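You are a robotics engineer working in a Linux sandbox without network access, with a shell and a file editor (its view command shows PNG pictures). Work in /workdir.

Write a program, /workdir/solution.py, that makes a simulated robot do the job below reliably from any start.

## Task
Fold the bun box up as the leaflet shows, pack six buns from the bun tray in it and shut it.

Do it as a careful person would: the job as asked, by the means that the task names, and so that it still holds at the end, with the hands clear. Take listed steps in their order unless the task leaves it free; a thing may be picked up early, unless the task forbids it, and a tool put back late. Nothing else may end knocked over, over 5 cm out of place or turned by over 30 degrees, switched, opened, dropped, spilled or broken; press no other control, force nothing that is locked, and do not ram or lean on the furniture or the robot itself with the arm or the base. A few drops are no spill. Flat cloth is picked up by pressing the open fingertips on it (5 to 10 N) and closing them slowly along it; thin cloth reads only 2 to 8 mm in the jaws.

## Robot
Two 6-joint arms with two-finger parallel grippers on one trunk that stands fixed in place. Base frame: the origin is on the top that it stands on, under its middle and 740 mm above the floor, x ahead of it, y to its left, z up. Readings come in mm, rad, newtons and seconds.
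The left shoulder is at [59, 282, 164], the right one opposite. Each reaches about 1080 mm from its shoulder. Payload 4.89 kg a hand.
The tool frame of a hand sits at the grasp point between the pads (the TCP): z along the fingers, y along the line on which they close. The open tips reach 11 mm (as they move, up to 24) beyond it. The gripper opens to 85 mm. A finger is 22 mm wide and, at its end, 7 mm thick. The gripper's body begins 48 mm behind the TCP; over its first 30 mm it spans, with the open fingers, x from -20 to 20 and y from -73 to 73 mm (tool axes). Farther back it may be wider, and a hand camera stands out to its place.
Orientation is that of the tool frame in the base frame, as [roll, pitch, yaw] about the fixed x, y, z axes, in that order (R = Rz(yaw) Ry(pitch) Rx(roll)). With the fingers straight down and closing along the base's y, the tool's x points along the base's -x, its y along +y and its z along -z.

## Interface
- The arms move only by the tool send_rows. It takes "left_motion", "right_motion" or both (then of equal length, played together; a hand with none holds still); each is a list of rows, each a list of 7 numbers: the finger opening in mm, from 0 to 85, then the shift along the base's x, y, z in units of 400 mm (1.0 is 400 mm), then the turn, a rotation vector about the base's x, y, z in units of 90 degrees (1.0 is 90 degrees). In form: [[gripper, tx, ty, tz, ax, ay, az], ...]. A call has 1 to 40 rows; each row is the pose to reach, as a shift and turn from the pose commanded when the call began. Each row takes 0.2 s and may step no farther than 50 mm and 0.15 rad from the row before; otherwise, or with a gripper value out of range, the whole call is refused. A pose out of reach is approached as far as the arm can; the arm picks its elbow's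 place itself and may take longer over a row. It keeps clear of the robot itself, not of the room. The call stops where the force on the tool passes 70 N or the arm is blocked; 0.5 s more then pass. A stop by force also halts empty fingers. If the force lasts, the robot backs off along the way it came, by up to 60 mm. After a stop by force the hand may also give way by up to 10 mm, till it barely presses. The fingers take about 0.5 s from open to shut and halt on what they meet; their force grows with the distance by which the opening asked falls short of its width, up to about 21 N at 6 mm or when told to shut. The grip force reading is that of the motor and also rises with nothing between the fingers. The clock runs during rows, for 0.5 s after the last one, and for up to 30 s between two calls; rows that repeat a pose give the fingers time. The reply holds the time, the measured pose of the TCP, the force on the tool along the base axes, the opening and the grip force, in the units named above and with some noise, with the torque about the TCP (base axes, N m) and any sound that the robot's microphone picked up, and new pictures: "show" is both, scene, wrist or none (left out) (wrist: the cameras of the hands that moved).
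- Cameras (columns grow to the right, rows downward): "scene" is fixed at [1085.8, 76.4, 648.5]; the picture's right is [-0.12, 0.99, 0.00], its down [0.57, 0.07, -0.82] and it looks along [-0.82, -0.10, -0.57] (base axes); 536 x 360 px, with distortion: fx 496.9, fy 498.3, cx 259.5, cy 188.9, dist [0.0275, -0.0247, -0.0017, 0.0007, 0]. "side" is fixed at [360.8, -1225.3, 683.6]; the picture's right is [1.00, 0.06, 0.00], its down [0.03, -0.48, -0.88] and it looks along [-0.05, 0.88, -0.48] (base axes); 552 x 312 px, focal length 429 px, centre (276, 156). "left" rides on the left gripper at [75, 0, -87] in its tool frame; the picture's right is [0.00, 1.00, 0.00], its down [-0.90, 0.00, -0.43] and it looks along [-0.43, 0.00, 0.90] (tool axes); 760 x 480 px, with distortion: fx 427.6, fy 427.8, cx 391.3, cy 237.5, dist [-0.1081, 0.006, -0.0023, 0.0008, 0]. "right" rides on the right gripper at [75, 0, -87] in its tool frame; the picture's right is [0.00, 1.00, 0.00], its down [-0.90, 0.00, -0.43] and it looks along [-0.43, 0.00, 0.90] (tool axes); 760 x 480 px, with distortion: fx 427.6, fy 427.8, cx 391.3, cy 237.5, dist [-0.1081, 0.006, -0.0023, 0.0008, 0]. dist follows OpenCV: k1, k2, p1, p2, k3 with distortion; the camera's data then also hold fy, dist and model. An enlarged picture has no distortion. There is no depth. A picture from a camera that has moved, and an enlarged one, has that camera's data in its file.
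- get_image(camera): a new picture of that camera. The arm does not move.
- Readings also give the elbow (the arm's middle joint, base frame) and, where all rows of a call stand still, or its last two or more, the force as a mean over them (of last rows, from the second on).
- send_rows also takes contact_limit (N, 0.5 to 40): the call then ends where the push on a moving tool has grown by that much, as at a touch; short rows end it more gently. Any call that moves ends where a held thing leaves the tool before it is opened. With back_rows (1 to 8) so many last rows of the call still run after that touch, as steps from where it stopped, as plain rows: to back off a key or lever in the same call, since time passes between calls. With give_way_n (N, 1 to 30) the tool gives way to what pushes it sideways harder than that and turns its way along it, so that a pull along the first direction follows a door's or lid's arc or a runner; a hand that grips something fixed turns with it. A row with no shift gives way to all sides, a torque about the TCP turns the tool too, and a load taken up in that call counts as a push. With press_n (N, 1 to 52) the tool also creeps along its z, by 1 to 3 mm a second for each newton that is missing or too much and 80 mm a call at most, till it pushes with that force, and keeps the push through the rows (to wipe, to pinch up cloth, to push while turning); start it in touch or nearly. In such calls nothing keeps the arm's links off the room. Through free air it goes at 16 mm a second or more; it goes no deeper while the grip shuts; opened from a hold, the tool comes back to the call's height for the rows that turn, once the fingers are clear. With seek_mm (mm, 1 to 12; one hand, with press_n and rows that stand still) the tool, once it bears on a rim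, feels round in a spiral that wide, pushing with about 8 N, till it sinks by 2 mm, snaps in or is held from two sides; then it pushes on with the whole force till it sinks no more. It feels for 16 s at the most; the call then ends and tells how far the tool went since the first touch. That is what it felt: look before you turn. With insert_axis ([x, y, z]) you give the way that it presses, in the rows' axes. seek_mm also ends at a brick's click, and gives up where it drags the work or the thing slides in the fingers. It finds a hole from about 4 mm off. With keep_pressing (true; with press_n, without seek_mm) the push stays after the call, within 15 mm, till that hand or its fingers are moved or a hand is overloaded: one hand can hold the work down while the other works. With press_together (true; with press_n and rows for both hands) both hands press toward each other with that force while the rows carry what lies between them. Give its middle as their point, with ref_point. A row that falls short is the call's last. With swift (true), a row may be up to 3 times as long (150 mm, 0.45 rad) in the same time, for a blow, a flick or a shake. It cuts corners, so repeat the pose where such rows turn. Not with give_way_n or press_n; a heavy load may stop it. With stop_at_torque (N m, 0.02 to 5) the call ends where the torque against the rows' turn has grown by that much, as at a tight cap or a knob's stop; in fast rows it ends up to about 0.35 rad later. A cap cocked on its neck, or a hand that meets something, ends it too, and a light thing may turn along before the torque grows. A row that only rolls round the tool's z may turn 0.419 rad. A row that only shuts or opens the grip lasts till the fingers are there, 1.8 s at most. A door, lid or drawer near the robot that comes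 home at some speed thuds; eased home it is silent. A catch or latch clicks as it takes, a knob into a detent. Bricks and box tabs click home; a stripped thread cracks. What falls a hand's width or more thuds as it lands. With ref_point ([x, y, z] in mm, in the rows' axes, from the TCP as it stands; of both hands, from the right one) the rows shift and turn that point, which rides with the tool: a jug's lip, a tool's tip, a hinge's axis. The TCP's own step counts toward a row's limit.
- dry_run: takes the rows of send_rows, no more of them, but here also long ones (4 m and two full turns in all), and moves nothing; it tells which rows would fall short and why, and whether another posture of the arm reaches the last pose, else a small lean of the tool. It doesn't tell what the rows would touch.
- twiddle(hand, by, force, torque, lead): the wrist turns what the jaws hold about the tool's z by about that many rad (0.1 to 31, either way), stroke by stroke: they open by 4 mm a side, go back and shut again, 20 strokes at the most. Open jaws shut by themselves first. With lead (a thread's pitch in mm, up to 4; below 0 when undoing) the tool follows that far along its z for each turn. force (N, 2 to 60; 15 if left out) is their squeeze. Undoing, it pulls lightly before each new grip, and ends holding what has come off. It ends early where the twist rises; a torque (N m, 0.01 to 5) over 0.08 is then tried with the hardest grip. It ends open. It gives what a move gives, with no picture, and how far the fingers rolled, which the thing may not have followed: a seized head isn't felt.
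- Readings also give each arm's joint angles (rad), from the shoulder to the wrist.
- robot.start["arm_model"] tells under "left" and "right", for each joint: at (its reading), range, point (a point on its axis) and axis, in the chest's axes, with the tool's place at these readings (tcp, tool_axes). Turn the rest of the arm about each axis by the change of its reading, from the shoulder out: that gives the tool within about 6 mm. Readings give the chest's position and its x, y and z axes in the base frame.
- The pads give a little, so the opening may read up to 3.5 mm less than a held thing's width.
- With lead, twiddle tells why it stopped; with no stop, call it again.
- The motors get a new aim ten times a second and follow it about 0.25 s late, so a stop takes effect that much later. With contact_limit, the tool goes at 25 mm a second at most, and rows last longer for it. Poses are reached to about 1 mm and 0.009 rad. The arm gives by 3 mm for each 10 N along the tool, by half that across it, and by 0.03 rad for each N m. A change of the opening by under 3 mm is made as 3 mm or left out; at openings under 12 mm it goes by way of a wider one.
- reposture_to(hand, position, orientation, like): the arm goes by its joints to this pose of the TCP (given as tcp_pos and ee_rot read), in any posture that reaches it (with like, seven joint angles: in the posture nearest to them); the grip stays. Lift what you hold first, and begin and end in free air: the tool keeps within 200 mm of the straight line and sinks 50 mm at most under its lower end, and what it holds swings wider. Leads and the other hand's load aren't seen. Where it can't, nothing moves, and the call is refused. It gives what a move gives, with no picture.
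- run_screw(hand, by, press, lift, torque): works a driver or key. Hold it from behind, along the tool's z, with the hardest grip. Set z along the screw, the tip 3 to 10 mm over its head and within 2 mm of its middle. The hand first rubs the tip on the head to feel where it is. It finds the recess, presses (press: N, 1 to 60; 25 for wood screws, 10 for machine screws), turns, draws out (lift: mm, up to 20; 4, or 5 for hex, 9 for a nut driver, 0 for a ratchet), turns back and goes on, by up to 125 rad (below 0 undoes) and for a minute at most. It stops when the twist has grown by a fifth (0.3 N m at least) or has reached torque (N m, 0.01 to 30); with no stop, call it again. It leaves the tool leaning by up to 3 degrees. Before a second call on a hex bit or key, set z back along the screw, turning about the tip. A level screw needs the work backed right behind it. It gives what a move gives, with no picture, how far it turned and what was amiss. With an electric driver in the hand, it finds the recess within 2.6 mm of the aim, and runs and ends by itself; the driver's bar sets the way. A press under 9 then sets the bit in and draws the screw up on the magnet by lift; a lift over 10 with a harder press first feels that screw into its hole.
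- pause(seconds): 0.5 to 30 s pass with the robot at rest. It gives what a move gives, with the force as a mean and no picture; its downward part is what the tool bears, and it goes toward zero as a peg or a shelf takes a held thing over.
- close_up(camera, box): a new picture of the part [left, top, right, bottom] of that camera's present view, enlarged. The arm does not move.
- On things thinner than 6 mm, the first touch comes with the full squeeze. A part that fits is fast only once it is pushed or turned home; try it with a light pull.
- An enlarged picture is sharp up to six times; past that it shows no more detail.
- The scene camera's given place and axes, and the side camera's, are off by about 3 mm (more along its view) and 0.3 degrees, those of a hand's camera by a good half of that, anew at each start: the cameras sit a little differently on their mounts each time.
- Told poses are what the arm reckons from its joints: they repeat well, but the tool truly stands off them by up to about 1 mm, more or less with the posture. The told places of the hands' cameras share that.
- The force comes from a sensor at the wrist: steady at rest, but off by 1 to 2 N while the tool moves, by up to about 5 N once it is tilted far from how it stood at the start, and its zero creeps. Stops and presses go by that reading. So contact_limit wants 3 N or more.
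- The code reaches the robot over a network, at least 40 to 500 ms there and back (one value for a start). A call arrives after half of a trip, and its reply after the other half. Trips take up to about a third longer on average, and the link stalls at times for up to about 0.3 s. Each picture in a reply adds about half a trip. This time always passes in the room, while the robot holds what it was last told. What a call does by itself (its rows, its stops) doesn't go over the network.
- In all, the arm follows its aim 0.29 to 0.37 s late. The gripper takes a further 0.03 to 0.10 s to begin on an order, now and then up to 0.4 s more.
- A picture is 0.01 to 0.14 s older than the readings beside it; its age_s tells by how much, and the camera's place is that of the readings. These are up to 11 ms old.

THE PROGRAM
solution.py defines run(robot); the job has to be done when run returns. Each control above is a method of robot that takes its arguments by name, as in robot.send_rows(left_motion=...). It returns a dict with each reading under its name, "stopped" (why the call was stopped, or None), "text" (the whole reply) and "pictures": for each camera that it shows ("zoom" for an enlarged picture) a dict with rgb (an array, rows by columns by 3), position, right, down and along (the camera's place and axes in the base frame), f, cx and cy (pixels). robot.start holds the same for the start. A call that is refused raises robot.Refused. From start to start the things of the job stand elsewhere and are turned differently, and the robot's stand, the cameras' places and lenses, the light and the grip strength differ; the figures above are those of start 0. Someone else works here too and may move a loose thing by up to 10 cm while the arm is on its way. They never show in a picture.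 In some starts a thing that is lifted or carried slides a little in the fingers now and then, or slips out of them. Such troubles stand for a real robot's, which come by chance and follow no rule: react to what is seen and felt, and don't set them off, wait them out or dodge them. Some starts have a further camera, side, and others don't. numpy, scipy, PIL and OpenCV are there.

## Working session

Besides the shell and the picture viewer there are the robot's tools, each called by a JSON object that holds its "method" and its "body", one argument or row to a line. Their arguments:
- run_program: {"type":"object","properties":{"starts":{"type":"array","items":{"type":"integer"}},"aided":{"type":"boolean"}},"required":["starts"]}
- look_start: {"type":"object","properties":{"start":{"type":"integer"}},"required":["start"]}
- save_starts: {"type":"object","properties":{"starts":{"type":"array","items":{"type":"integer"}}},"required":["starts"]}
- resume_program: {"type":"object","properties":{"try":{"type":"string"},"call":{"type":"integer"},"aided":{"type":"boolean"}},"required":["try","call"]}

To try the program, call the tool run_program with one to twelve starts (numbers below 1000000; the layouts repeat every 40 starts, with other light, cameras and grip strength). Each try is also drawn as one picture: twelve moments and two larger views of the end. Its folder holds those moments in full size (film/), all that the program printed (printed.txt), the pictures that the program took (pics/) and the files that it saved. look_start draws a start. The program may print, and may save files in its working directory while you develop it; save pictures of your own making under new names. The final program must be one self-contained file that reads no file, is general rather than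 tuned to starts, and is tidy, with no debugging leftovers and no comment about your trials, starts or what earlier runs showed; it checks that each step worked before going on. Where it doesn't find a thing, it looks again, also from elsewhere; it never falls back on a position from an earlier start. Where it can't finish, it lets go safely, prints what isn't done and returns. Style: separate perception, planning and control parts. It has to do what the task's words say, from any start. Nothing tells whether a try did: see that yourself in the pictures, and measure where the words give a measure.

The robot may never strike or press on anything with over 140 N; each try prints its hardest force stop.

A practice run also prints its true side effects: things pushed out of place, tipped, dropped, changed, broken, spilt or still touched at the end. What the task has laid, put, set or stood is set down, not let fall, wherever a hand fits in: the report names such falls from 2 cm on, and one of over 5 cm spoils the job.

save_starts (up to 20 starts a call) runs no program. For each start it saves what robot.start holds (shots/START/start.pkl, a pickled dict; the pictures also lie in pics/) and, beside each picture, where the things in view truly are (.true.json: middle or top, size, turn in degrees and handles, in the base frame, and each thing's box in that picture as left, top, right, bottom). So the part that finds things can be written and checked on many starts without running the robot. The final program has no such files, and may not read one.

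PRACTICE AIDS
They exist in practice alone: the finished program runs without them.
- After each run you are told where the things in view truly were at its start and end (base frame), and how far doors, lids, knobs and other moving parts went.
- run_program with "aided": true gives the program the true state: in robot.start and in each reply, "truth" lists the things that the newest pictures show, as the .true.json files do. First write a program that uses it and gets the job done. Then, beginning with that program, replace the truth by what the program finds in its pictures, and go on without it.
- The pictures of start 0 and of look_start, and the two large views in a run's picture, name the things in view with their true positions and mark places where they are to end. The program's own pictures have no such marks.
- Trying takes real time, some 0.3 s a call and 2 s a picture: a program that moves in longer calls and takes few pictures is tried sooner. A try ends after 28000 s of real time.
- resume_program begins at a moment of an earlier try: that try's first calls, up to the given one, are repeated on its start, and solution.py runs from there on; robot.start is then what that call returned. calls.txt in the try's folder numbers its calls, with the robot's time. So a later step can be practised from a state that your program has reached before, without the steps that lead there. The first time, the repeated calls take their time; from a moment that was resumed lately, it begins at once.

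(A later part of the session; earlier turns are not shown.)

```bash
cd /workdir && cat src/60_job.py
```

```text
# ---------------------------------------------------------------- the job: looking and getting about

GLANCES = ((26, 50), (58, 50), (40, 300), (58, -150))  # a hand's tilt, and the x that it looks toward
LID_SHAPES = [dict(zip(('back', 'lid', 'flap'), angles)) for angles in (  # from shut to open
    (89, 92, 88), (87, 78, 88), (68, 55, 62), (50, 50, 54), (44, 9, 54))]


def glance(hand, pose, tilt, x):
    """The pose in which a hand looks toward the robot's middle, its wrist staying where it is."""
    wrist = pose.p - WRIST_TO_TCP * pose.R[:, 2]
    way = unit((vec(x, 100 * SIDE[hand], 0) - wrist) * (1, 1, 0))
    z = way * sin(tilt) + DOWN * cos(tilt)
    return Pose(wrist + WRIST_TO_TCP * z, tool_axes(z, np.cross(z, way)), pose.gap)


def apart(one, two):
    """How far a thing's outer parts move from one spot to the other."""
    return norm(one[:2] - two[:2]) + 3 * abs(wrap(one[2] - two[2]))


class Bench:
    """What is known of the things on the table, and the looks and moves that keep it known."""

    def __init__(self, robot):
        self.arms, self.caution, self.random = Arms(robot), Caution(), np.random.default_rng(0)
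        self.rest, self.tried = dict(self.arms.aim), Counter()
        self.room, self.spot, self.folds, self.filled = None, None, {}, set()

    def things(self, but=None):
        packed = [bun_capsule(to_world(self.spot, Pack.PLACES[i])) for i in self.filled]
        return join(self.room.things(but), lying(self.spot, box_capsules(self.folds)), *packed)

    def travel(self, goals, holding=False):
        """Takes each hand to the first of its poses. A hand without any makes way."""
        for _ in range(6):
            try:
                for hand, poses in plan_travel(self.room, self.things(), self.arms.aim, goals, self.random):
                    self.arms.fly(hand, poses, holding=holding and hand in goals, asking=True)
                return
            except Blocked as blocked:
                self.caution.learn(blocked)
        raise NoRoom('the controller refuses every way')

    def go_to_rest(self):
        self.travel({hand: stack([pose]) for hand, pose in self.rest.items()})

    def glances(self):
        """From where they rest, the hands look toward the robot. Gives all the views so far."""
        views = self.arms.views(HANDS)
        for count, (tilt, x) in enumerate(GLANCES):
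            for hand in HANDS:
                self.arms.fly(hand, [glance(hand, self.rest[hand], tilt, x)])
            views += self.arms.views(HANDS)
            if count:
                yield views + self.arms.views(['scene'])

    def survey(self):
        """Finds the blank, the tray and its buns, the leaflet and the table's edge."""
        for views, lead in zip(self.glances(), (30, 30, 5)):
            box = fit_box(views, search_box(views, {}), {}, {})
            tray, buns = search_tray(views)
            beyond = vec(*to_world(box.spot, 400 * Y)[:2], box.spot[2])
            leaflet, match = search_leaflet(views[2:], spots_near(beyond, 500, 300, 60))
            on_table = np.vstack([to_world(box.spot, [0 * UP]), to_world(tray, TRAY_PLACES), 0 * UP])
            edge, clear_by = search_table_edge(views, leaflet, on_table)
            if box.share > 0.5 and np.median(buns) > 0.4 and match > 0.3 and clear_by > lead:
                self.spot = box.spot
                self.room = Room(edge, leaflet, tray, list(to_world(tray, TRAY_PLACES)), self.caution)
                return
        raise Trouble('the box, the tray and the leaflet are not all to be seen')

    def looks_at(self, point):
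        """Views of a point from above, by one hand after the other."""
        for hand, pose in plan_looks(self.room, self.things(), self.arms.aim, point):
            try:
                self.travel({hand: stack([pose])})
            except NoRoom:
                continue
            yield self.arms.views([hand, other(hand), 'scene'])

    def fit(self, views, shapes):
        """The best fit of the box in one of these shapes; where it was, or else farther off."""
        def fitted(spot, folds):
            return fit_box(views, spot, folds, {name: 8 if name in LID_SHAPES[0] else 3 for name in folds})

        fits = [fitted(self.spot, folds) for folds in shapes]
        if max(fit.share for fit in fits) < 0.65:
            fits += [fitted(search_box(views, folds, self.spot[:2]), folds) for folds in shapes]
        return max(fits, key=lambda fit: fit.share)

    def find_box(self, *shapes, anywhere=False):
        """Looks where the box is now; `anywhere` lets the hands go for a better view."""
        for views in itertools.chain([self.arms.views()], self.looks_at(self.spot) if anywhere else ()):
            fit = self.fit(views, shapes or [self.folds])
            if fit.share > 0.45 and fit.error < 4.5:
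                self.spot = fit.spot
                return views, fit
        raise Trouble('the box does not look as it should')

    def find_leaflet(self):
        self.go_to_rest()
        for views in self.glances():
            leaflet, match = search_leaflet(views[2:], spots_near(self.room.leaflet, 180, 140, 35))
            if match > 0.35:
                self.room = self.room.having(leaflet=leaflet)
                return
        raise Trouble('the leaflet is not to be seen')

    def places(self):
        return to_world(self.spot, Pack.PLACES * (1, 1, 0))

    def take_stock(self):
        """Looks whether the packed buns are in their places, and finds all the others anew."""
        loose, hands = [], [self.arms.aim[hand].p for hand in HANDS]
        hands.sort(key=lambda at: norm(at[:2] - self.room.tray[:2]))
        for point in (self.spot, self.room.tray, hands[0], (self.room.tray + self.spot) / 2, hands[1]):
            for views in itertools.islice(self.looks_at(point), 1):
                if point is self.spot:
                    self.spot = self.fit(views, [self.folds]).spot
                    self.filled = {i for i in self.filled if shows_bun(views[0], self.places()[i]) > -0.3}
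                known = loose + [self.places()[i] for i in self.filled]
                loose += [bun for bun in find_buns(views[0]) if all(norm(bun - at) > 20 for at in known)]
            if len(loose) + len(self.filled) >= len(Pack.PLACES):
                break
        self.room = self.room.having(buns=loose, tray=follow_tray(self.room.tray, self.room.buns, loose))

    def carry(self, hand, grip, path):
        """Slides the box along a path of spots."""
        spots = np.vstack([path[:1], path, path[-1:]])
        spots[:, 2] = np.unwrap(spots[:, 2], period=360)
        spots = np.vstack([(spots[:-2] + 2 * spots[1:-1] + spots[2:]) / 4, spots[-1:]])
        ahead = placed(spots, grip.down)
        self.travel({hand: stack([placed(self.spot, rows_of(grip.poses, 0)), *zip(*ahead)])})
        self.find_box()
        if apart(self.spot, path[0]) > 30:
            raise Trouble('the box has been moved')
        if isinstance(grip, Drag):
            return self.drag(hand, grip, spots)
        worker = Worker(self.arms, hand, self.spot)
        worker.pinch(grip)
        self.arms.move(hand, [Pose(p, R, 0) for p, R, _ in zip(*ahead)][1:], 15)
        worker.let_go(grip)
        self.spot = spots[-1]
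        self.find_box()

    def drag(self, hand, grip, spots):
        """The blank lags behind the fingers, so it is drawn on in strokes."""
        for _ in range(4 + len(spots) // 2):
            nearest = np.argmin(norm(spots[:, :2] - self.spot[:2]))
            way = (spots[min(nearest + 4, len(spots) - 1)] - self.spot) * (1, 1, 0)
            if norm(way) < 5:
                return
            stroke = way + unit(way) * min(0.4 * norm(way), 15)
            Worker(self.arms, hand, self.spot).lower(shifted(grip.down, 4 * UP))
            self.arms.press(hand, 11)
            self.arms.move(hand, [shifted(self.arms.aim[hand], stroke)], 12, press_n=11)
            self.arms.lift(hand, grip.poses.p[0, 2])
            self.spot = self.spot + 0.7 * stroke
            self.find_box()

    def reach_for_leaflet(self, goal):
        """Brings a hand over the leaflet's edge. Gives the hand and its grip."""
        for hand, grip in plan_leaflet_grips(self.room, self.things(self.room.board), goal, self.tried):
            poses = [pose for spot in (self.room.leaflet, goal) for pose in zip(*placed(spot, grip.poses))]
            with suppress(NoRoom):
                self.travel({hand: stack(poses)})
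                return hand, grip
        raise NoRoom('no hand can take the leaflet')

    def slide_leaflet(self, goal):
        """Takes the leaflet by its edge and slides it to a spot."""
        start = self.room.leaflet
        if apart(start, goal) < 30:
            return
        self.go_to_rest()
        self.room.keep_within(self.room.having(leaflet=goal))
        hand, grip = self.reach_for_leaflet(goal)
        try:
            self.arms.try_out(hand, [placed(start, grip.down), placed(goal, grip.down)])
            Worker(self.arms, hand, start).slide_edge(grip, goal)
        except Trouble:
            self.tried['leaflet', grip.slant] += 1
            raise
        self.room = self.room.having(leaflet=goal)
        self.find_leaflet()
        if apart(self.room.leaflet, goal) > 40:
            raise Trouble('the leaflet has not come along')


# ---------------------------------------------------------------- the job: its steps

STAGES = [[f'{side} wall' for side in SIDES],
          [f'{side} {end} ear' for side in SIDES for end in ENDS], ['front'],
          [f'{side} wing' for side in SIDES] + ['flap'], ['back']]
SKILLS = {Swing: Worker.swing, EarPush: Worker.turn_ear, FrontSwing: Worker.lock_front,
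          BackSwing: Worker.raise_back}
MOST_TRIES = 7  # at one step


class Job(Bench):
    def __init__(self, robot):
        super().__init__(robot)
        self.done, self.plan, self.may_slide = [], [], True

    def bun_grip(self, hand, bun):
        return plan_bun_grip(self.room, self.things(bun), hand, bun, stance_of(hand, self.arms.aim[hand])[5])

    def stages(self):
        """The tasks that are left."""
        stages = [[Task(name, HANDS) for name in stage if name not in self.done] for stage in STAGES]
        if len(self.filled) < len(Pack.PLACES):
            reach = {tuple(hand for hand in HANDS if self.bun_grip(hand, bun)) for bun in self.room.buns}
            if not any(reach):
                raise Trouble('no bun is within reach')
            stages.append([Task('bun', hands) for hands in sorted(reach) if hands])
        return tuple(tuple(stage) for stage in [*stages, [Task('lid', HANDS)]] if stage)

    def make_plan(self):
        """Plans the rest of the job. The leaflet is slid aside only if there is no room otherwise."""
        plan = Planner(self.room, self.tried, self.random).plan(State(self.spot, self.folds, self.stages()))
        if self.may_slide and (not plan or plan[-1].then.stages):
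            goal, gain = leaflet_aside(self.room)
            if gain > 8 and leaflet_distance(goal, to_world(self.spot, box_points(self.folds))).min() > 0:
                self.may_slide = False
                self.persist(lambda: self.slide_leaflet(goal), self.find_leaflet)
                return self.make_plan()
        if not plan:
            raise NoRoom('there is no room for the next step')
        return plan

    def get_ready(self):
        """Gives the way to do the next step, once the box lies where the hands can do it."""
        stages = self.stages()
        while self.plan and without(stages, self.plan[0].choice.step.name, self.plan[0].choice.hand) == stages:
            del self.plan[0]
        for _ in range(5):
            self.plan = self.plan or self.make_plan()
            carries, choice, then = self.plan[0]
            self.plan[0] = Turn([], choice, then)
            for carry in carries:
                if apart(self.spot, carry.path[0]) < 25:
                    self.carry(*carry)
            if apart(self.spot, choice.spot) < 40 and still_fits(self.room, self.spot, choice, self.random):
                return choice
            self.plan = []
        raise Trouble('the box does not go where it is needed')

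    def hover_over(self, choice, goals):
        """Brings the hands to their places, and makes sure that the box is still under them."""
        self.travel(goals)
        before = self.spot
        self.find_box()
        if apart(before, self.spot) > 25 or not still_fits(self.room, self.spot, choice, self.random):
            raise Trouble('the box has been moved')
        return [Worker(self.arms, hand, self.spot) for hand in goals]

    def confirm(self, step):
        """Makes sure that the box has the shape that the step was to give it."""
        views, _ = self.find_box(step.after, self.folds, anywhere=True)
        for views in itertools.chain([views], self.looks_at(self.spot)):
            rather = shows_rather(views, self.spot, step.after, self.folds)
            if abs(rather) > 0.3:
                break
        if rather < 0.1:
            raise Trouble(f'the {step.name} has not stayed')
        self.folds = step.after
        self.done.append(step.name)

    def fold(self, choice):
        work, hold = choice.work, choice.hold
        worker, holder = self.hover_over(choice, {choice.hand: placed(self.spot, work.poses),
                                                  other(choice.hand): placed(self.spot, hold.poses)})
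        holder.hold(hold, work.holding)
        worker.try_out(work)
        SKILLS[type(work)](worker, work)
        worker.leave(work)
        holder.let_go(hold)
        self.confirm(choice.step)

    def take_bun(self, hand, then):
        """Takes the bun that lies nearest to the box. Gives the pose in which it was gripped."""
        bun = min((bun for bun in self.room.buns if self.bun_grip(hand, bun)),
                  key=lambda bun: norm(bun[:2] - self.spot[:2]))
        poses = self.bun_grip(hand, bun)
        self.travel({hand: stack([*zip(*poses), *zip(*then)])})
        found = [each for each in find_buns(*self.arms.views([hand])) if norm(each - bun) < 20]
        if not found:
            raise Trouble('the bun has been moved')
        grip = shifted(rows_of(poses, 1), found[0] - bun)
        if self.arms.ease_down(hand, grip, 24):
            raise Trouble('a finger came down on something')
        self.arms.grip(hand, BUN_GRIP)
        if not self.arms.holds(hand):
            raise Trouble('the jaws did not get the bun')
        self.room.buns = [each for each in self.room.buns if each is not bun]
        return grip._replace(gap=BUN_GRIP)

    def set_bun_down(self, hand, pose):
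        self.arms.ease_down(hand, pose, 15)
        self.arms.grip(hand, BUN_GRIP + 9)
        self.arms.lift(hand, 130)

    def pack(self, choice):
        """Takes a loose bun and sets it down on a free place in the box."""
        hand, place = choice.hand, min(set(range(len(Pack.PLACES))) - self.filled)
        down = around_bun(Pack.PLACES[place], choice.work.R)._replace(gap=BUN_GRIP)
        grip = self.take_bun(hand, placed(self.spot, choice.work.poses))
        try:
            self.arms.lift(hand, 100, holding=True)
            self.travel({hand: placed(self.spot, stack([hover(down, 105), down]))}, holding=True)
            before = self.spot
            self.find_box()
            if apart(before, self.spot) > 25 or not self.arms.holds(hand):
                raise Trouble('the bun or the box is not where it was')
        except Trouble:
            if self.arms.holds(hand):
                self.travel({hand: stack([hover(grip, 105), grip])})
                self.set_bun_down(hand, grip)
            raise
        self.set_bun_down(hand, placed(self.spot, down))
        self.filled.add(place)

    def check_packed(self):
        self.take_stock()
        if len(self.filled) < len(Pack.PLACES):
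            raise Trouble('not all the buns lie in their places')
        self.done.append('buns')

    def shut(self, choice):
        work, hold, hand = choice.work, choice.hold, choice.hand
        laid = {**self.folds, 'back': 90, 'lid': 70}
        waiting, route = plan_waiting(
            self.room, join(self.room.things(), lying(self.spot, box_capsules(laid))), other(hand),
            placed(self.spot, rows_of(hold.poses, 0)),
            swept(hand, placed(self.spot, work.poses)),
            Arm(hand, placed(self.spot, work.laying(160))).body, self.random)
        worker, stop = self.hover_over(choice, {hand: placed(self.spot, work.poses),
                                                other(hand): stack([waiting])})
        worker.try_out(work)
        worker.lay_lid(work)
        self.arms.fly(stop.hand, route)
        stop.back_up(hold, worker, work)
        worker.tuck_flap(work)
        worker.press_lid(work)
        stop.move([hold.at(20)], 8)
        stop.leave(hold)
        self.arms.lift(hand, HOVER)
        self.spot = self.spot + worker.offset * (1, 1, 0)
        self.find_lid()
        if 'lid' not in self.done:
            raise Trouble('the lid has not stayed shut')

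    def find_lid(self):
        """Looks how far the lid stands open, and notes it as done if it is shut."""
        fit = self.find_box(*({**self.folds, **shape} for shape in LID_SHAPES), anywhere=True)[1]
        self.folds = {**self.folds, **{name: fit.folds[name] for name in LID_SHAPES[0]}}
        if self.folds['back'] + self.folds['lid'] > 174:
            self.done.append('lid')

    def next_step(self):
        if 'lid' in self.done:
            return None
        if len(self.filled) == len(Pack.PLACES) and 'buns' not in self.done:
            return self.check_packed()
        choice = self.get_ready()
        try:
            {'bun': self.pack, 'lid': self.shut}.get(choice.step.name, self.fold)(choice)
        except Trouble:
            self.tried[choice.step.name, choice.step.works.index(choice.work)] += 1
            raise

    def let_go(self):
        """Opens the jaws a little and lifts the hands, the higher one first."""
        for hand in sorted(HANDS, key=lambda hand: -self.arms.aim[hand].p[2]):
            self.arms.settle(hand)
            pose = self.arms.measured(hand)
            if pose.p[2] < 260:
                with suppress(Blocked):
                    if pose.gap > 0.5:
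                        self.arms.grip(hand, min(85, pose.gap + 12))
                    if pose.p[2] < 120:
                        self.arms.lift(hand, 130)

    def look_again(self):
        """Finds out how things stand after a step that went wrong."""
        self.plan = []
        if 'buns' in self.done:
            self.find_lid()
        elif 'back' in self.done:
            self.find_box(anywhere=True)
            self.take_stock()
        else:
            self.find_box(anywhere=True)

    def persist(self, action, recover):
        """Does something, and tries again while that goes wrong."""
        for count in range(MOST_TRIES):
            try:
                if count:
                    self.let_go()
                    recover()
                return action()
            except Trouble as trouble:
                if count == MOST_TRIES - 1:
                    raise
                print(f'Trying again: {trouble}.')
                if isinstance(trouble, Blocked):
                    self.caution.learn(trouble)

    def work(self):
        if not self.room:
            self.survey()
        while 'lid' not in self.done:
            self.persist(self.next_step, self.look_again)
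            self.caution.forget()

    def tidy_up(self):
        self.let_go()
        if self.room.leaflet is not self.room.home:
            self.persist(lambda: self.slide_leaflet(self.room.home), self.find_leaflet)
        self.go_to_rest()


def run(robot):
    job = Job(robot)
    try:
        job.work()
    except Trouble as trouble:
        missing = [name for name in [*sum(STAGES, []), 'buns', 'lid'] if name not in job.done]
        print(f'Giving up: {trouble}. Not done: {", ".join(missing)}.')
    try:
        if job.room:
            job.tidy_up()
    except Trouble as trouble:
        print(f'Not tidied up: {trouble}.')
```

```bash
cd /workdir && cat src/50_arms.py src/52_skills.py
```

```text
# ---------------------------------------------------------------- control: the arms

MOST_ROWS, MOST_TURN = 40, 0.14


def rotation_between(one, two):
    return Rotation.from_matrix(two.R @ one.R.T).as_rotvec()


def as_rows(start, poses):
    return [[float(number) for number in (pose.gap, *(pose.p - start.p) / 400,
                                          *rotation_between(start, pose) * 2 / np.pi)]
            for pose in poses]


def spaced(start, poses, step):
    """The poses, with more between them where they lie farther apart than a row may go."""
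    rows = []
    for pose in poses:
        shift, rotation = pose.p - start.p, rotation_between(start, pose)
        count = max(1, int(np.ceil(max(norm(shift) / step, norm(rotation) / MOST_TURN) - 1e-6)))
        rows += [Pose(start.p + shift * part, Rotation.from_rotvec(rotation * part).as_matrix()
                      @ start.R, pose.gap) for part in np.arange(1, count + 1) / count]
        start = pose
    return rows


class Arms:
    """Moves the hands by poses in the base frame, and reads the robot's senses."""

    def __init__(self, robot):
        self.robot, self.reply, self.heard = robot, robot.start, ''
        self.aim = {hand: self.measured(hand) for hand in HANDS}

    def measured(self, hand):
        return Pose(vec(*self.reply[f'{hand}_tcp_pos']),
                    Rotation.from_euler('xyz', self.reply[f'{hand}_ee_rot']).as_matrix(),
                    float(np.clip(self.reply[f'{hand}_finger_gap'], 0, 85)))

    def force(self, hand):
        return vec(*self.reply[f'{hand}_force'])

    def holds(self, hand):
        """Whether the open jaws squeeze something. A light grip may read as none for a moment."""
        for _ in range(4):
            if self.reply[f'{hand}_finger_force'] > 0.45:
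                return True
            self.wait(0.5)
        return False

    def settle(self, hand):
        """Counts the next move from where the hand is, which makes up for what it is off."""
        self.aim[hand] = self.measured(hand)._replace(gap=self.aim[hand].gap)

    def check_reach(self, hand, rows, text):
        """Raises Blocked if the controller's reply tells of a row that falls short."""
        if short := re.search(r'(?:out of reach|fall short).*?\(row (\d+): ([^;)]*)', text):
            raise Blocked(f'{short[2]} ({hand} hand)', Arm(hand, rows[int(short[1]) - 1]).body,
                          Arm(other(hand), self.aim[other(hand)]).body)

    def ask(self, hand, rows):
        """Makes sure, without moving, that the controller takes the hand through the rows."""
        reply = self.robot.dry_run(**{f'{hand}_motion': as_rows(self.aim[hand], rows)})
        self.check_reach(hand, rows, reply['text'])

    def try_out(self, hand, poses):
        rows = spaced(self.aim[hand], poses, 20)
        self.ask(hand, [rows[int(i)] for i in np.linspace(0, len(rows) - 1, min(len(rows), MOST_ROWS))])

    def call(self, hand, rows, asking=False, **options):
        """Sends as many of the rows as go in one call. Gives the rest, and why it stopped."""
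        aim = self.aim[hand]
        sent = list(itertools.takewhile(lambda row: norm(rotation_between(aim, row)) < 2.6,
                                        rows[:MOST_ROWS]))
        try:
            if asking:
                self.ask(hand, sent)
            self.reply = self.robot.send_rows(**{f'{hand}_motion': as_rows(aim, sent)}, **options)
        except self.robot.Refused as refusal:
            raise Trouble(f'a move was refused: {refusal}') from refusal
        text, stopped = self.reply['text'], self.reply['stopped'] or ''
        self.heard += ' '.join(re.findall('heard:(.*)', text))
        row = re.search(r'row (\d+)', stopped)
        done = int(row[1]) if row else len(sent)
        self.aim[hand] = rows[done - 1]
        short = any(float(shift) > 2.5 or float(angle) > 0.1
                    for shift, angle in re.findall(r'short by ([\d.]+) mm and ([\d.]+) rad', text))
        if stopped or short or 'press_n' in options:
            self.settle(hand)
        if short:
            self.check_reach(hand, sent, text)
        return rows[done - bool(stopped):], stopped

    def move(self, hand, poses, step=45, holding=False, **options):
        """Moves through the poses. With a contact_limit, tells whether the hand met something."""
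        for _ in range(12):
            poses, stopped = self.call(hand, spaced(self.aim[hand], poses, step), **options)
            if 'as much as was asked' in stopped:
                return True
            if stopped and ('left the tool' not in stopped or holding and not self.holds(hand)):
                break
            if not poses:
                return False
        raise Trouble(f'the {hand} hand: {stopped}')

    def fly(self, hand, poses, step=45, holding=False, **options):
        """A move that ends in free air."""
        self.move(hand, poses, step, holding, **options)
        self.settle(hand)

    def lower(self, hand, pose, holding=False):
        """Goes over a pose, and down to it more slowly."""
        over = pose._replace(p=vec(*pose.p[:2], max(self.aim[hand].p[2], pose.p[2] + 12)))
        near = spaced(over, [shifted(pose, 12 * UP)], 28)
        self.fly(hand, [over, *near, *spaced(near[-1], [pose], 6)], holding=holding)

    def ease_down(self, hand, pose, last):
        """Goes down to a pose, feeling its way over the last stretch. Tells whether it met something."""
        self.lower(hand, shifted(pose, last * UP))
        return self.move(hand, [pose], last / 12, contact_limit=3)

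    def lift(self, hand, height, holding=False):
        """Goes straight up, slowly at first."""
        pose = self.aim[hand]
        self.fly(hand, [shifted(pose, 6 * UP), shifted(pose, 16 * UP),
                        hover(shifted(pose, 16 * UP), height)], 35, holding)

    def grip(self, hand, gap):
        """Sets the jaws' opening and gives what they then measure."""
        self.move(hand, [self.aim[hand]._replace(gap=gap)] * 3)
        return self.measured(hand).gap

    def press(self, hand, force, **options):
        """Presses straight down."""
        before = self.force(hand)[2]
        for _ in range(3):
            self.move(hand, [self.aim[hand]] * 5, press_n=force, insert_axis=[0, 0, -1], **options)
            if self.force(hand)[2] - before > 0.6 * force:
                return
        raise Trouble(f'the {hand} hand finds nothing to press on')

    def wait(self, seconds):
        self.reply = self.robot.pause(seconds=seconds)

    def views(self, cameras=(*HANDS, 'scene')):
        bodies = {hand: Arm(hand, self.measured(hand)).body for hand in HANDS}
        views = []
        for camera in cameras:
            blockers = join(MAST, *PEDESTAL.values(), *(
                some(body, np.r_[:WRIST, HAND + 3:FINGERS + 2]) if hand == camera else body
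                for hand, body in bodies.items()))
            picture = self.robot.get_image(camera=camera)['pictures'][camera]
            views.append(View(picture, blockers, 1.5 if camera in HANDS else 4))
        return views
# ---------------------------------------------------------------- control: working the card

BUN_GRIP = 48  # the jaws' opening that holds a bun without denting it
SET_TIME = 10  # seconds for which a crease is held past its place, so that it stays


class Worker:
    """One hand at the box. It takes poses in the box frame, put right by what it has felt."""

    def __init__(self, arms, hand, spot):
        self.arms, self.hand, self.spot, self.offset = arms, hand, spot, np.zeros(3)

    def placed(self, pose):
        return shifted(placed(self.spot, pose), self.offset)

    def move(self, poses, step, **options):
        return self.arms.move(self.hand, [self.placed(pose) for pose in poses], step, **options)

    def lower(self, pose):
        self.arms.lower(self.hand, self.placed(pose))

    def try_out(self, way):
        self.arms.try_out(self.hand, [self.placed(Pose(*pose)) for pose in zip(*way.poses)])

    def leave(self, way):
        self.arms.lift(self.hand, way.poses.p[0, 2])

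    def outward(self, way):
        return yaw_matrix(self.spot[2]) @ way.out

    def feel_table(self, way):
        """Feels for the table beside the card's edge. It is not there where the card overhangs."""
        touch = way.at(0, way.radius)
        self.lower(way.start)
        on_table = self.move([shifted(touch, 8 * way.out + 2.5 * DOWN)], 1.2, contact_limit=3)
        self.offset[2] = self.arms.aim[self.hand].p[2] - touch.p[2]
        if self.offset[2] > 2.3:
            raise Trouble('the finger came down on the card')
        return on_table

    def bear_on_edge(self, way):
        """Brings the side of the fingertip against the card's edge, reaching a little below it.

        An edge that lies on the table is first eased off it; the crease keeps it there.
        """
        on_table, outward = self.feel_table(way), self.outward(way)
        free = self.arms.force(self.hand)
        for _ in range(4):
            self.move([way.at(0, way.radius - 7)], 1.5, contact_limit=4)
            self.offset += ((self.arms.aim[self.hand].p - self.placed(way.at(0, way.radius)).p)
                            @ outward * outward)
            if on_table:
                eased = [way.at(angle, way.radius - 3) for angle in (0, 0, 0, 1, 2, 3, 3.5, 3.5)]
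                self.move(eased + [way.at(angle, way.radius + 3) for angle in (3.5, 3.5, 0, 0)], 2)
            self.move([way.at(0, way.radius - 3)] * 3, 2)
            if (self.arms.force(self.hand) - free) @ outward > 5:
                return
            if self.offset @ outward < -12:
                break
        raise Trouble("the finger does not find the card's edge")

    def hold(self, way, force):
        if isinstance(way, Pinch):
            self.pinch(way)
        else:
            self.lower(way.above)
            self.arms.press(self.hand, force, keep_pressing=True)

    def pinch(self, way):
        self.lower(way.down)
        if not 0.5 < self.arms.grip(self.hand, 0) < 14:
            raise Trouble('the jaws did not get the wall')

    def let_go(self, way):
        if isinstance(way, Pinch):
            self.arms.grip(self.hand, way.down.gap)
        self.leave(way)

    def slide_edge(self, way, goal):
        """Goes down until the jaws are round the leaflet's edge, takes it to a spot and lets it go."""
        try:
            if self.move([way.down], 5, contact_limit=4):
                raise Trouble('a finger met the leaflet')
            if not 0.3 < self.arms.grip(self.hand, 0) < 25:
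                raise Trouble('the jaws did not get the leaflet')
            self.spot = goal
            self.move([way.down._replace(gap=0)] * 2, 8)
        finally:
            self.arms.grip(self.hand, way.down.gap)
            self.arms.fly(self.hand, [hover(self.arms.aim[self.hand], way.poses.p[0, 2])], 20)

    def swing(self, way):
        """Folds a flat panel up and past its place, from where it springs back."""
        self.bear_on_edge(way)
        angles = np.r_[0, 2, 5, 9, 14:way.peak:23j, way.peak]
        self.move([way.at(angle, way.radius - 3 - min(angle, 30) / 30) for angle in angles], 6)
        if way.peak > 120:
            self.arms.wait(SET_TIME)
        back = [way.at(angle, way.radius - 3) for angle in np.linspace(way.peak, 100, 6)]
        self.move(back + [way.at(100, way.radius + 10)], 12)

    def turn_ear(self, way):
        self.lower(way.at(way.BEHIND))
        self.move([way.at(angle) for angle in np.r_[way.BEHIND:way.PEAK:29j, way.PEAK]], 9)
        self.arms.wait(SET_TIME)
        self.move([way.at(angle) for angle in np.r_[way.PEAK:way.CLEAR:7j, way.CLEAR]], 15)

    def lock_front(self, way):
        """Raises the front wall, rolls its top over the ears and pushes the tabs into their slots."""
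        self.bear_on_edge(way)
        self.move([way.raised(angle) for angle in np.r_[0, 1.5, 3, 5, 7:45:10j]], 9)
        self.offset[2] = 0
        self.move([way.raised(angle) for angle in np.r_[50:90:9j, 90]]
                  + [way.rolled_over(angle) for angle in np.r_[8:80:11j, 80]], 12)
        self.move([way.rolled_over(80, gap) for gap in (12, 22, 32, 42, 46, 46)], 45)
        self.move([way.tucked(*place) for place in way.TUCK], 4)
        self.arms.heard = ''
        self.snap_in(way)
        self.arms.grip(self.hand, 25)
        self.arms.lift(self.hand, 95)
        self.lower(way.jaws(-70.5, -70.5, 59))
        self.arms.press(self.hand, 20)
        if 'click' not in self.arms.heard:
            raise Trouble('the front wall did not lock')

    def snap_in(self, way):
        """The tabs scrape over the floor: the arm helps the jaws until the two walls lie together."""
        self.move([way.jaws(-76.5, -52, 5)] * 2 + [way.jaws(-76, -58, 5, 0)] * 4, 4)
        for push in (18, 26, 34):
            if self.arms.measured(self.hand).gap < 11.5:
                break
            rows = [shifted(self.arms.aim[self.hand], rise * UP) for rise in np.linspace(0, 2.5, 10)]
            self.arms.move(self.hand, rows, press_n=push, insert_axis=list(self.outward(way)))
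        self.move([way.jaws(-78.5, -62.5, 6, 0)] * 3, 4)

    def raise_back(self, way):
        """Takes the lid and the back wall up by the flap, and lets them spring back."""
        self.lower(way.start)
        self.move([way.at(3, way.radius)], 6)
        angles = np.r_[3, 4, 6:way.peak:27j, way.peak]
        self.move([way.at(angle, way.radius - angle / 25) for angle in angles], 15)
        self.arms.wait(SET_TIME)
        self.move([way.at(angle, way.radius - 4) for angle in np.r_[105:52:14j]]
                  + [way.at(52, way.radius + 25)], 20)

    def lay_lid(self, way):
        """Lays the lid over until its flap hangs just before the front wall."""
        self.lower(way.start)
        self.move([way.laying(angle) for angle in np.r_[way.lid:160:37j, 160]], 10)

    def back_up(self, stop, worker, way):
        """Pushes the box a little ahead, so that the other hand knows just where it is."""
        self.lower(stop.at(45))
        self.move([stop.at(5)], 12)
        for ahead in (stop.AHEAD / 2, stop.AHEAD):
            self.move([stop.at(-ahead)] * 2, 3)
            pushed = self.arms.measured(self.hand).p - self.placed(stop.at(0)).p
            forward = yaw_matrix(self.spot[2]) @ Y
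            worker.offset = pushed @ forward * forward
            worker.move([way.laying(160)], 3)

    def straddle(self, way, places, farther=0):
        self.move([way.straddling(y + farther, *rest) for y, *rest in places], 2)

    def tuck_flap(self, way):
        """Draws the flap in and dips it behind the front wall; farther in, if it meets the wall's top."""
        free = self.arms.force(self.hand)[2]
        self.straddle(way, way.DRAW_IN)
        for farther in (0, 3, 6):
            self.straddle(way, way.DIP, farther)
            if self.arms.force(self.hand)[2] - free < 15:
                return self.straddle(way, way.RELEASE)
            self.straddle(way, way.DIP[:1], farther)
        raise Trouble('the flap does not go in')

    def press_lid(self, way):
        """Presses the lid down until its creases have set."""
        free = self.arms.force(self.hand)[2]
        for place in way.PRESS:
            self.straddle(way, [place])
            if self.arms.force(self.hand)[2] - free > 10:
                raise Trouble('the lid does not go down')
        self.arms.wait(SET_TIME)
        self.move([shifted(way.straddling(*way.PRESS[-1]), 14 * UP)], 3)
```

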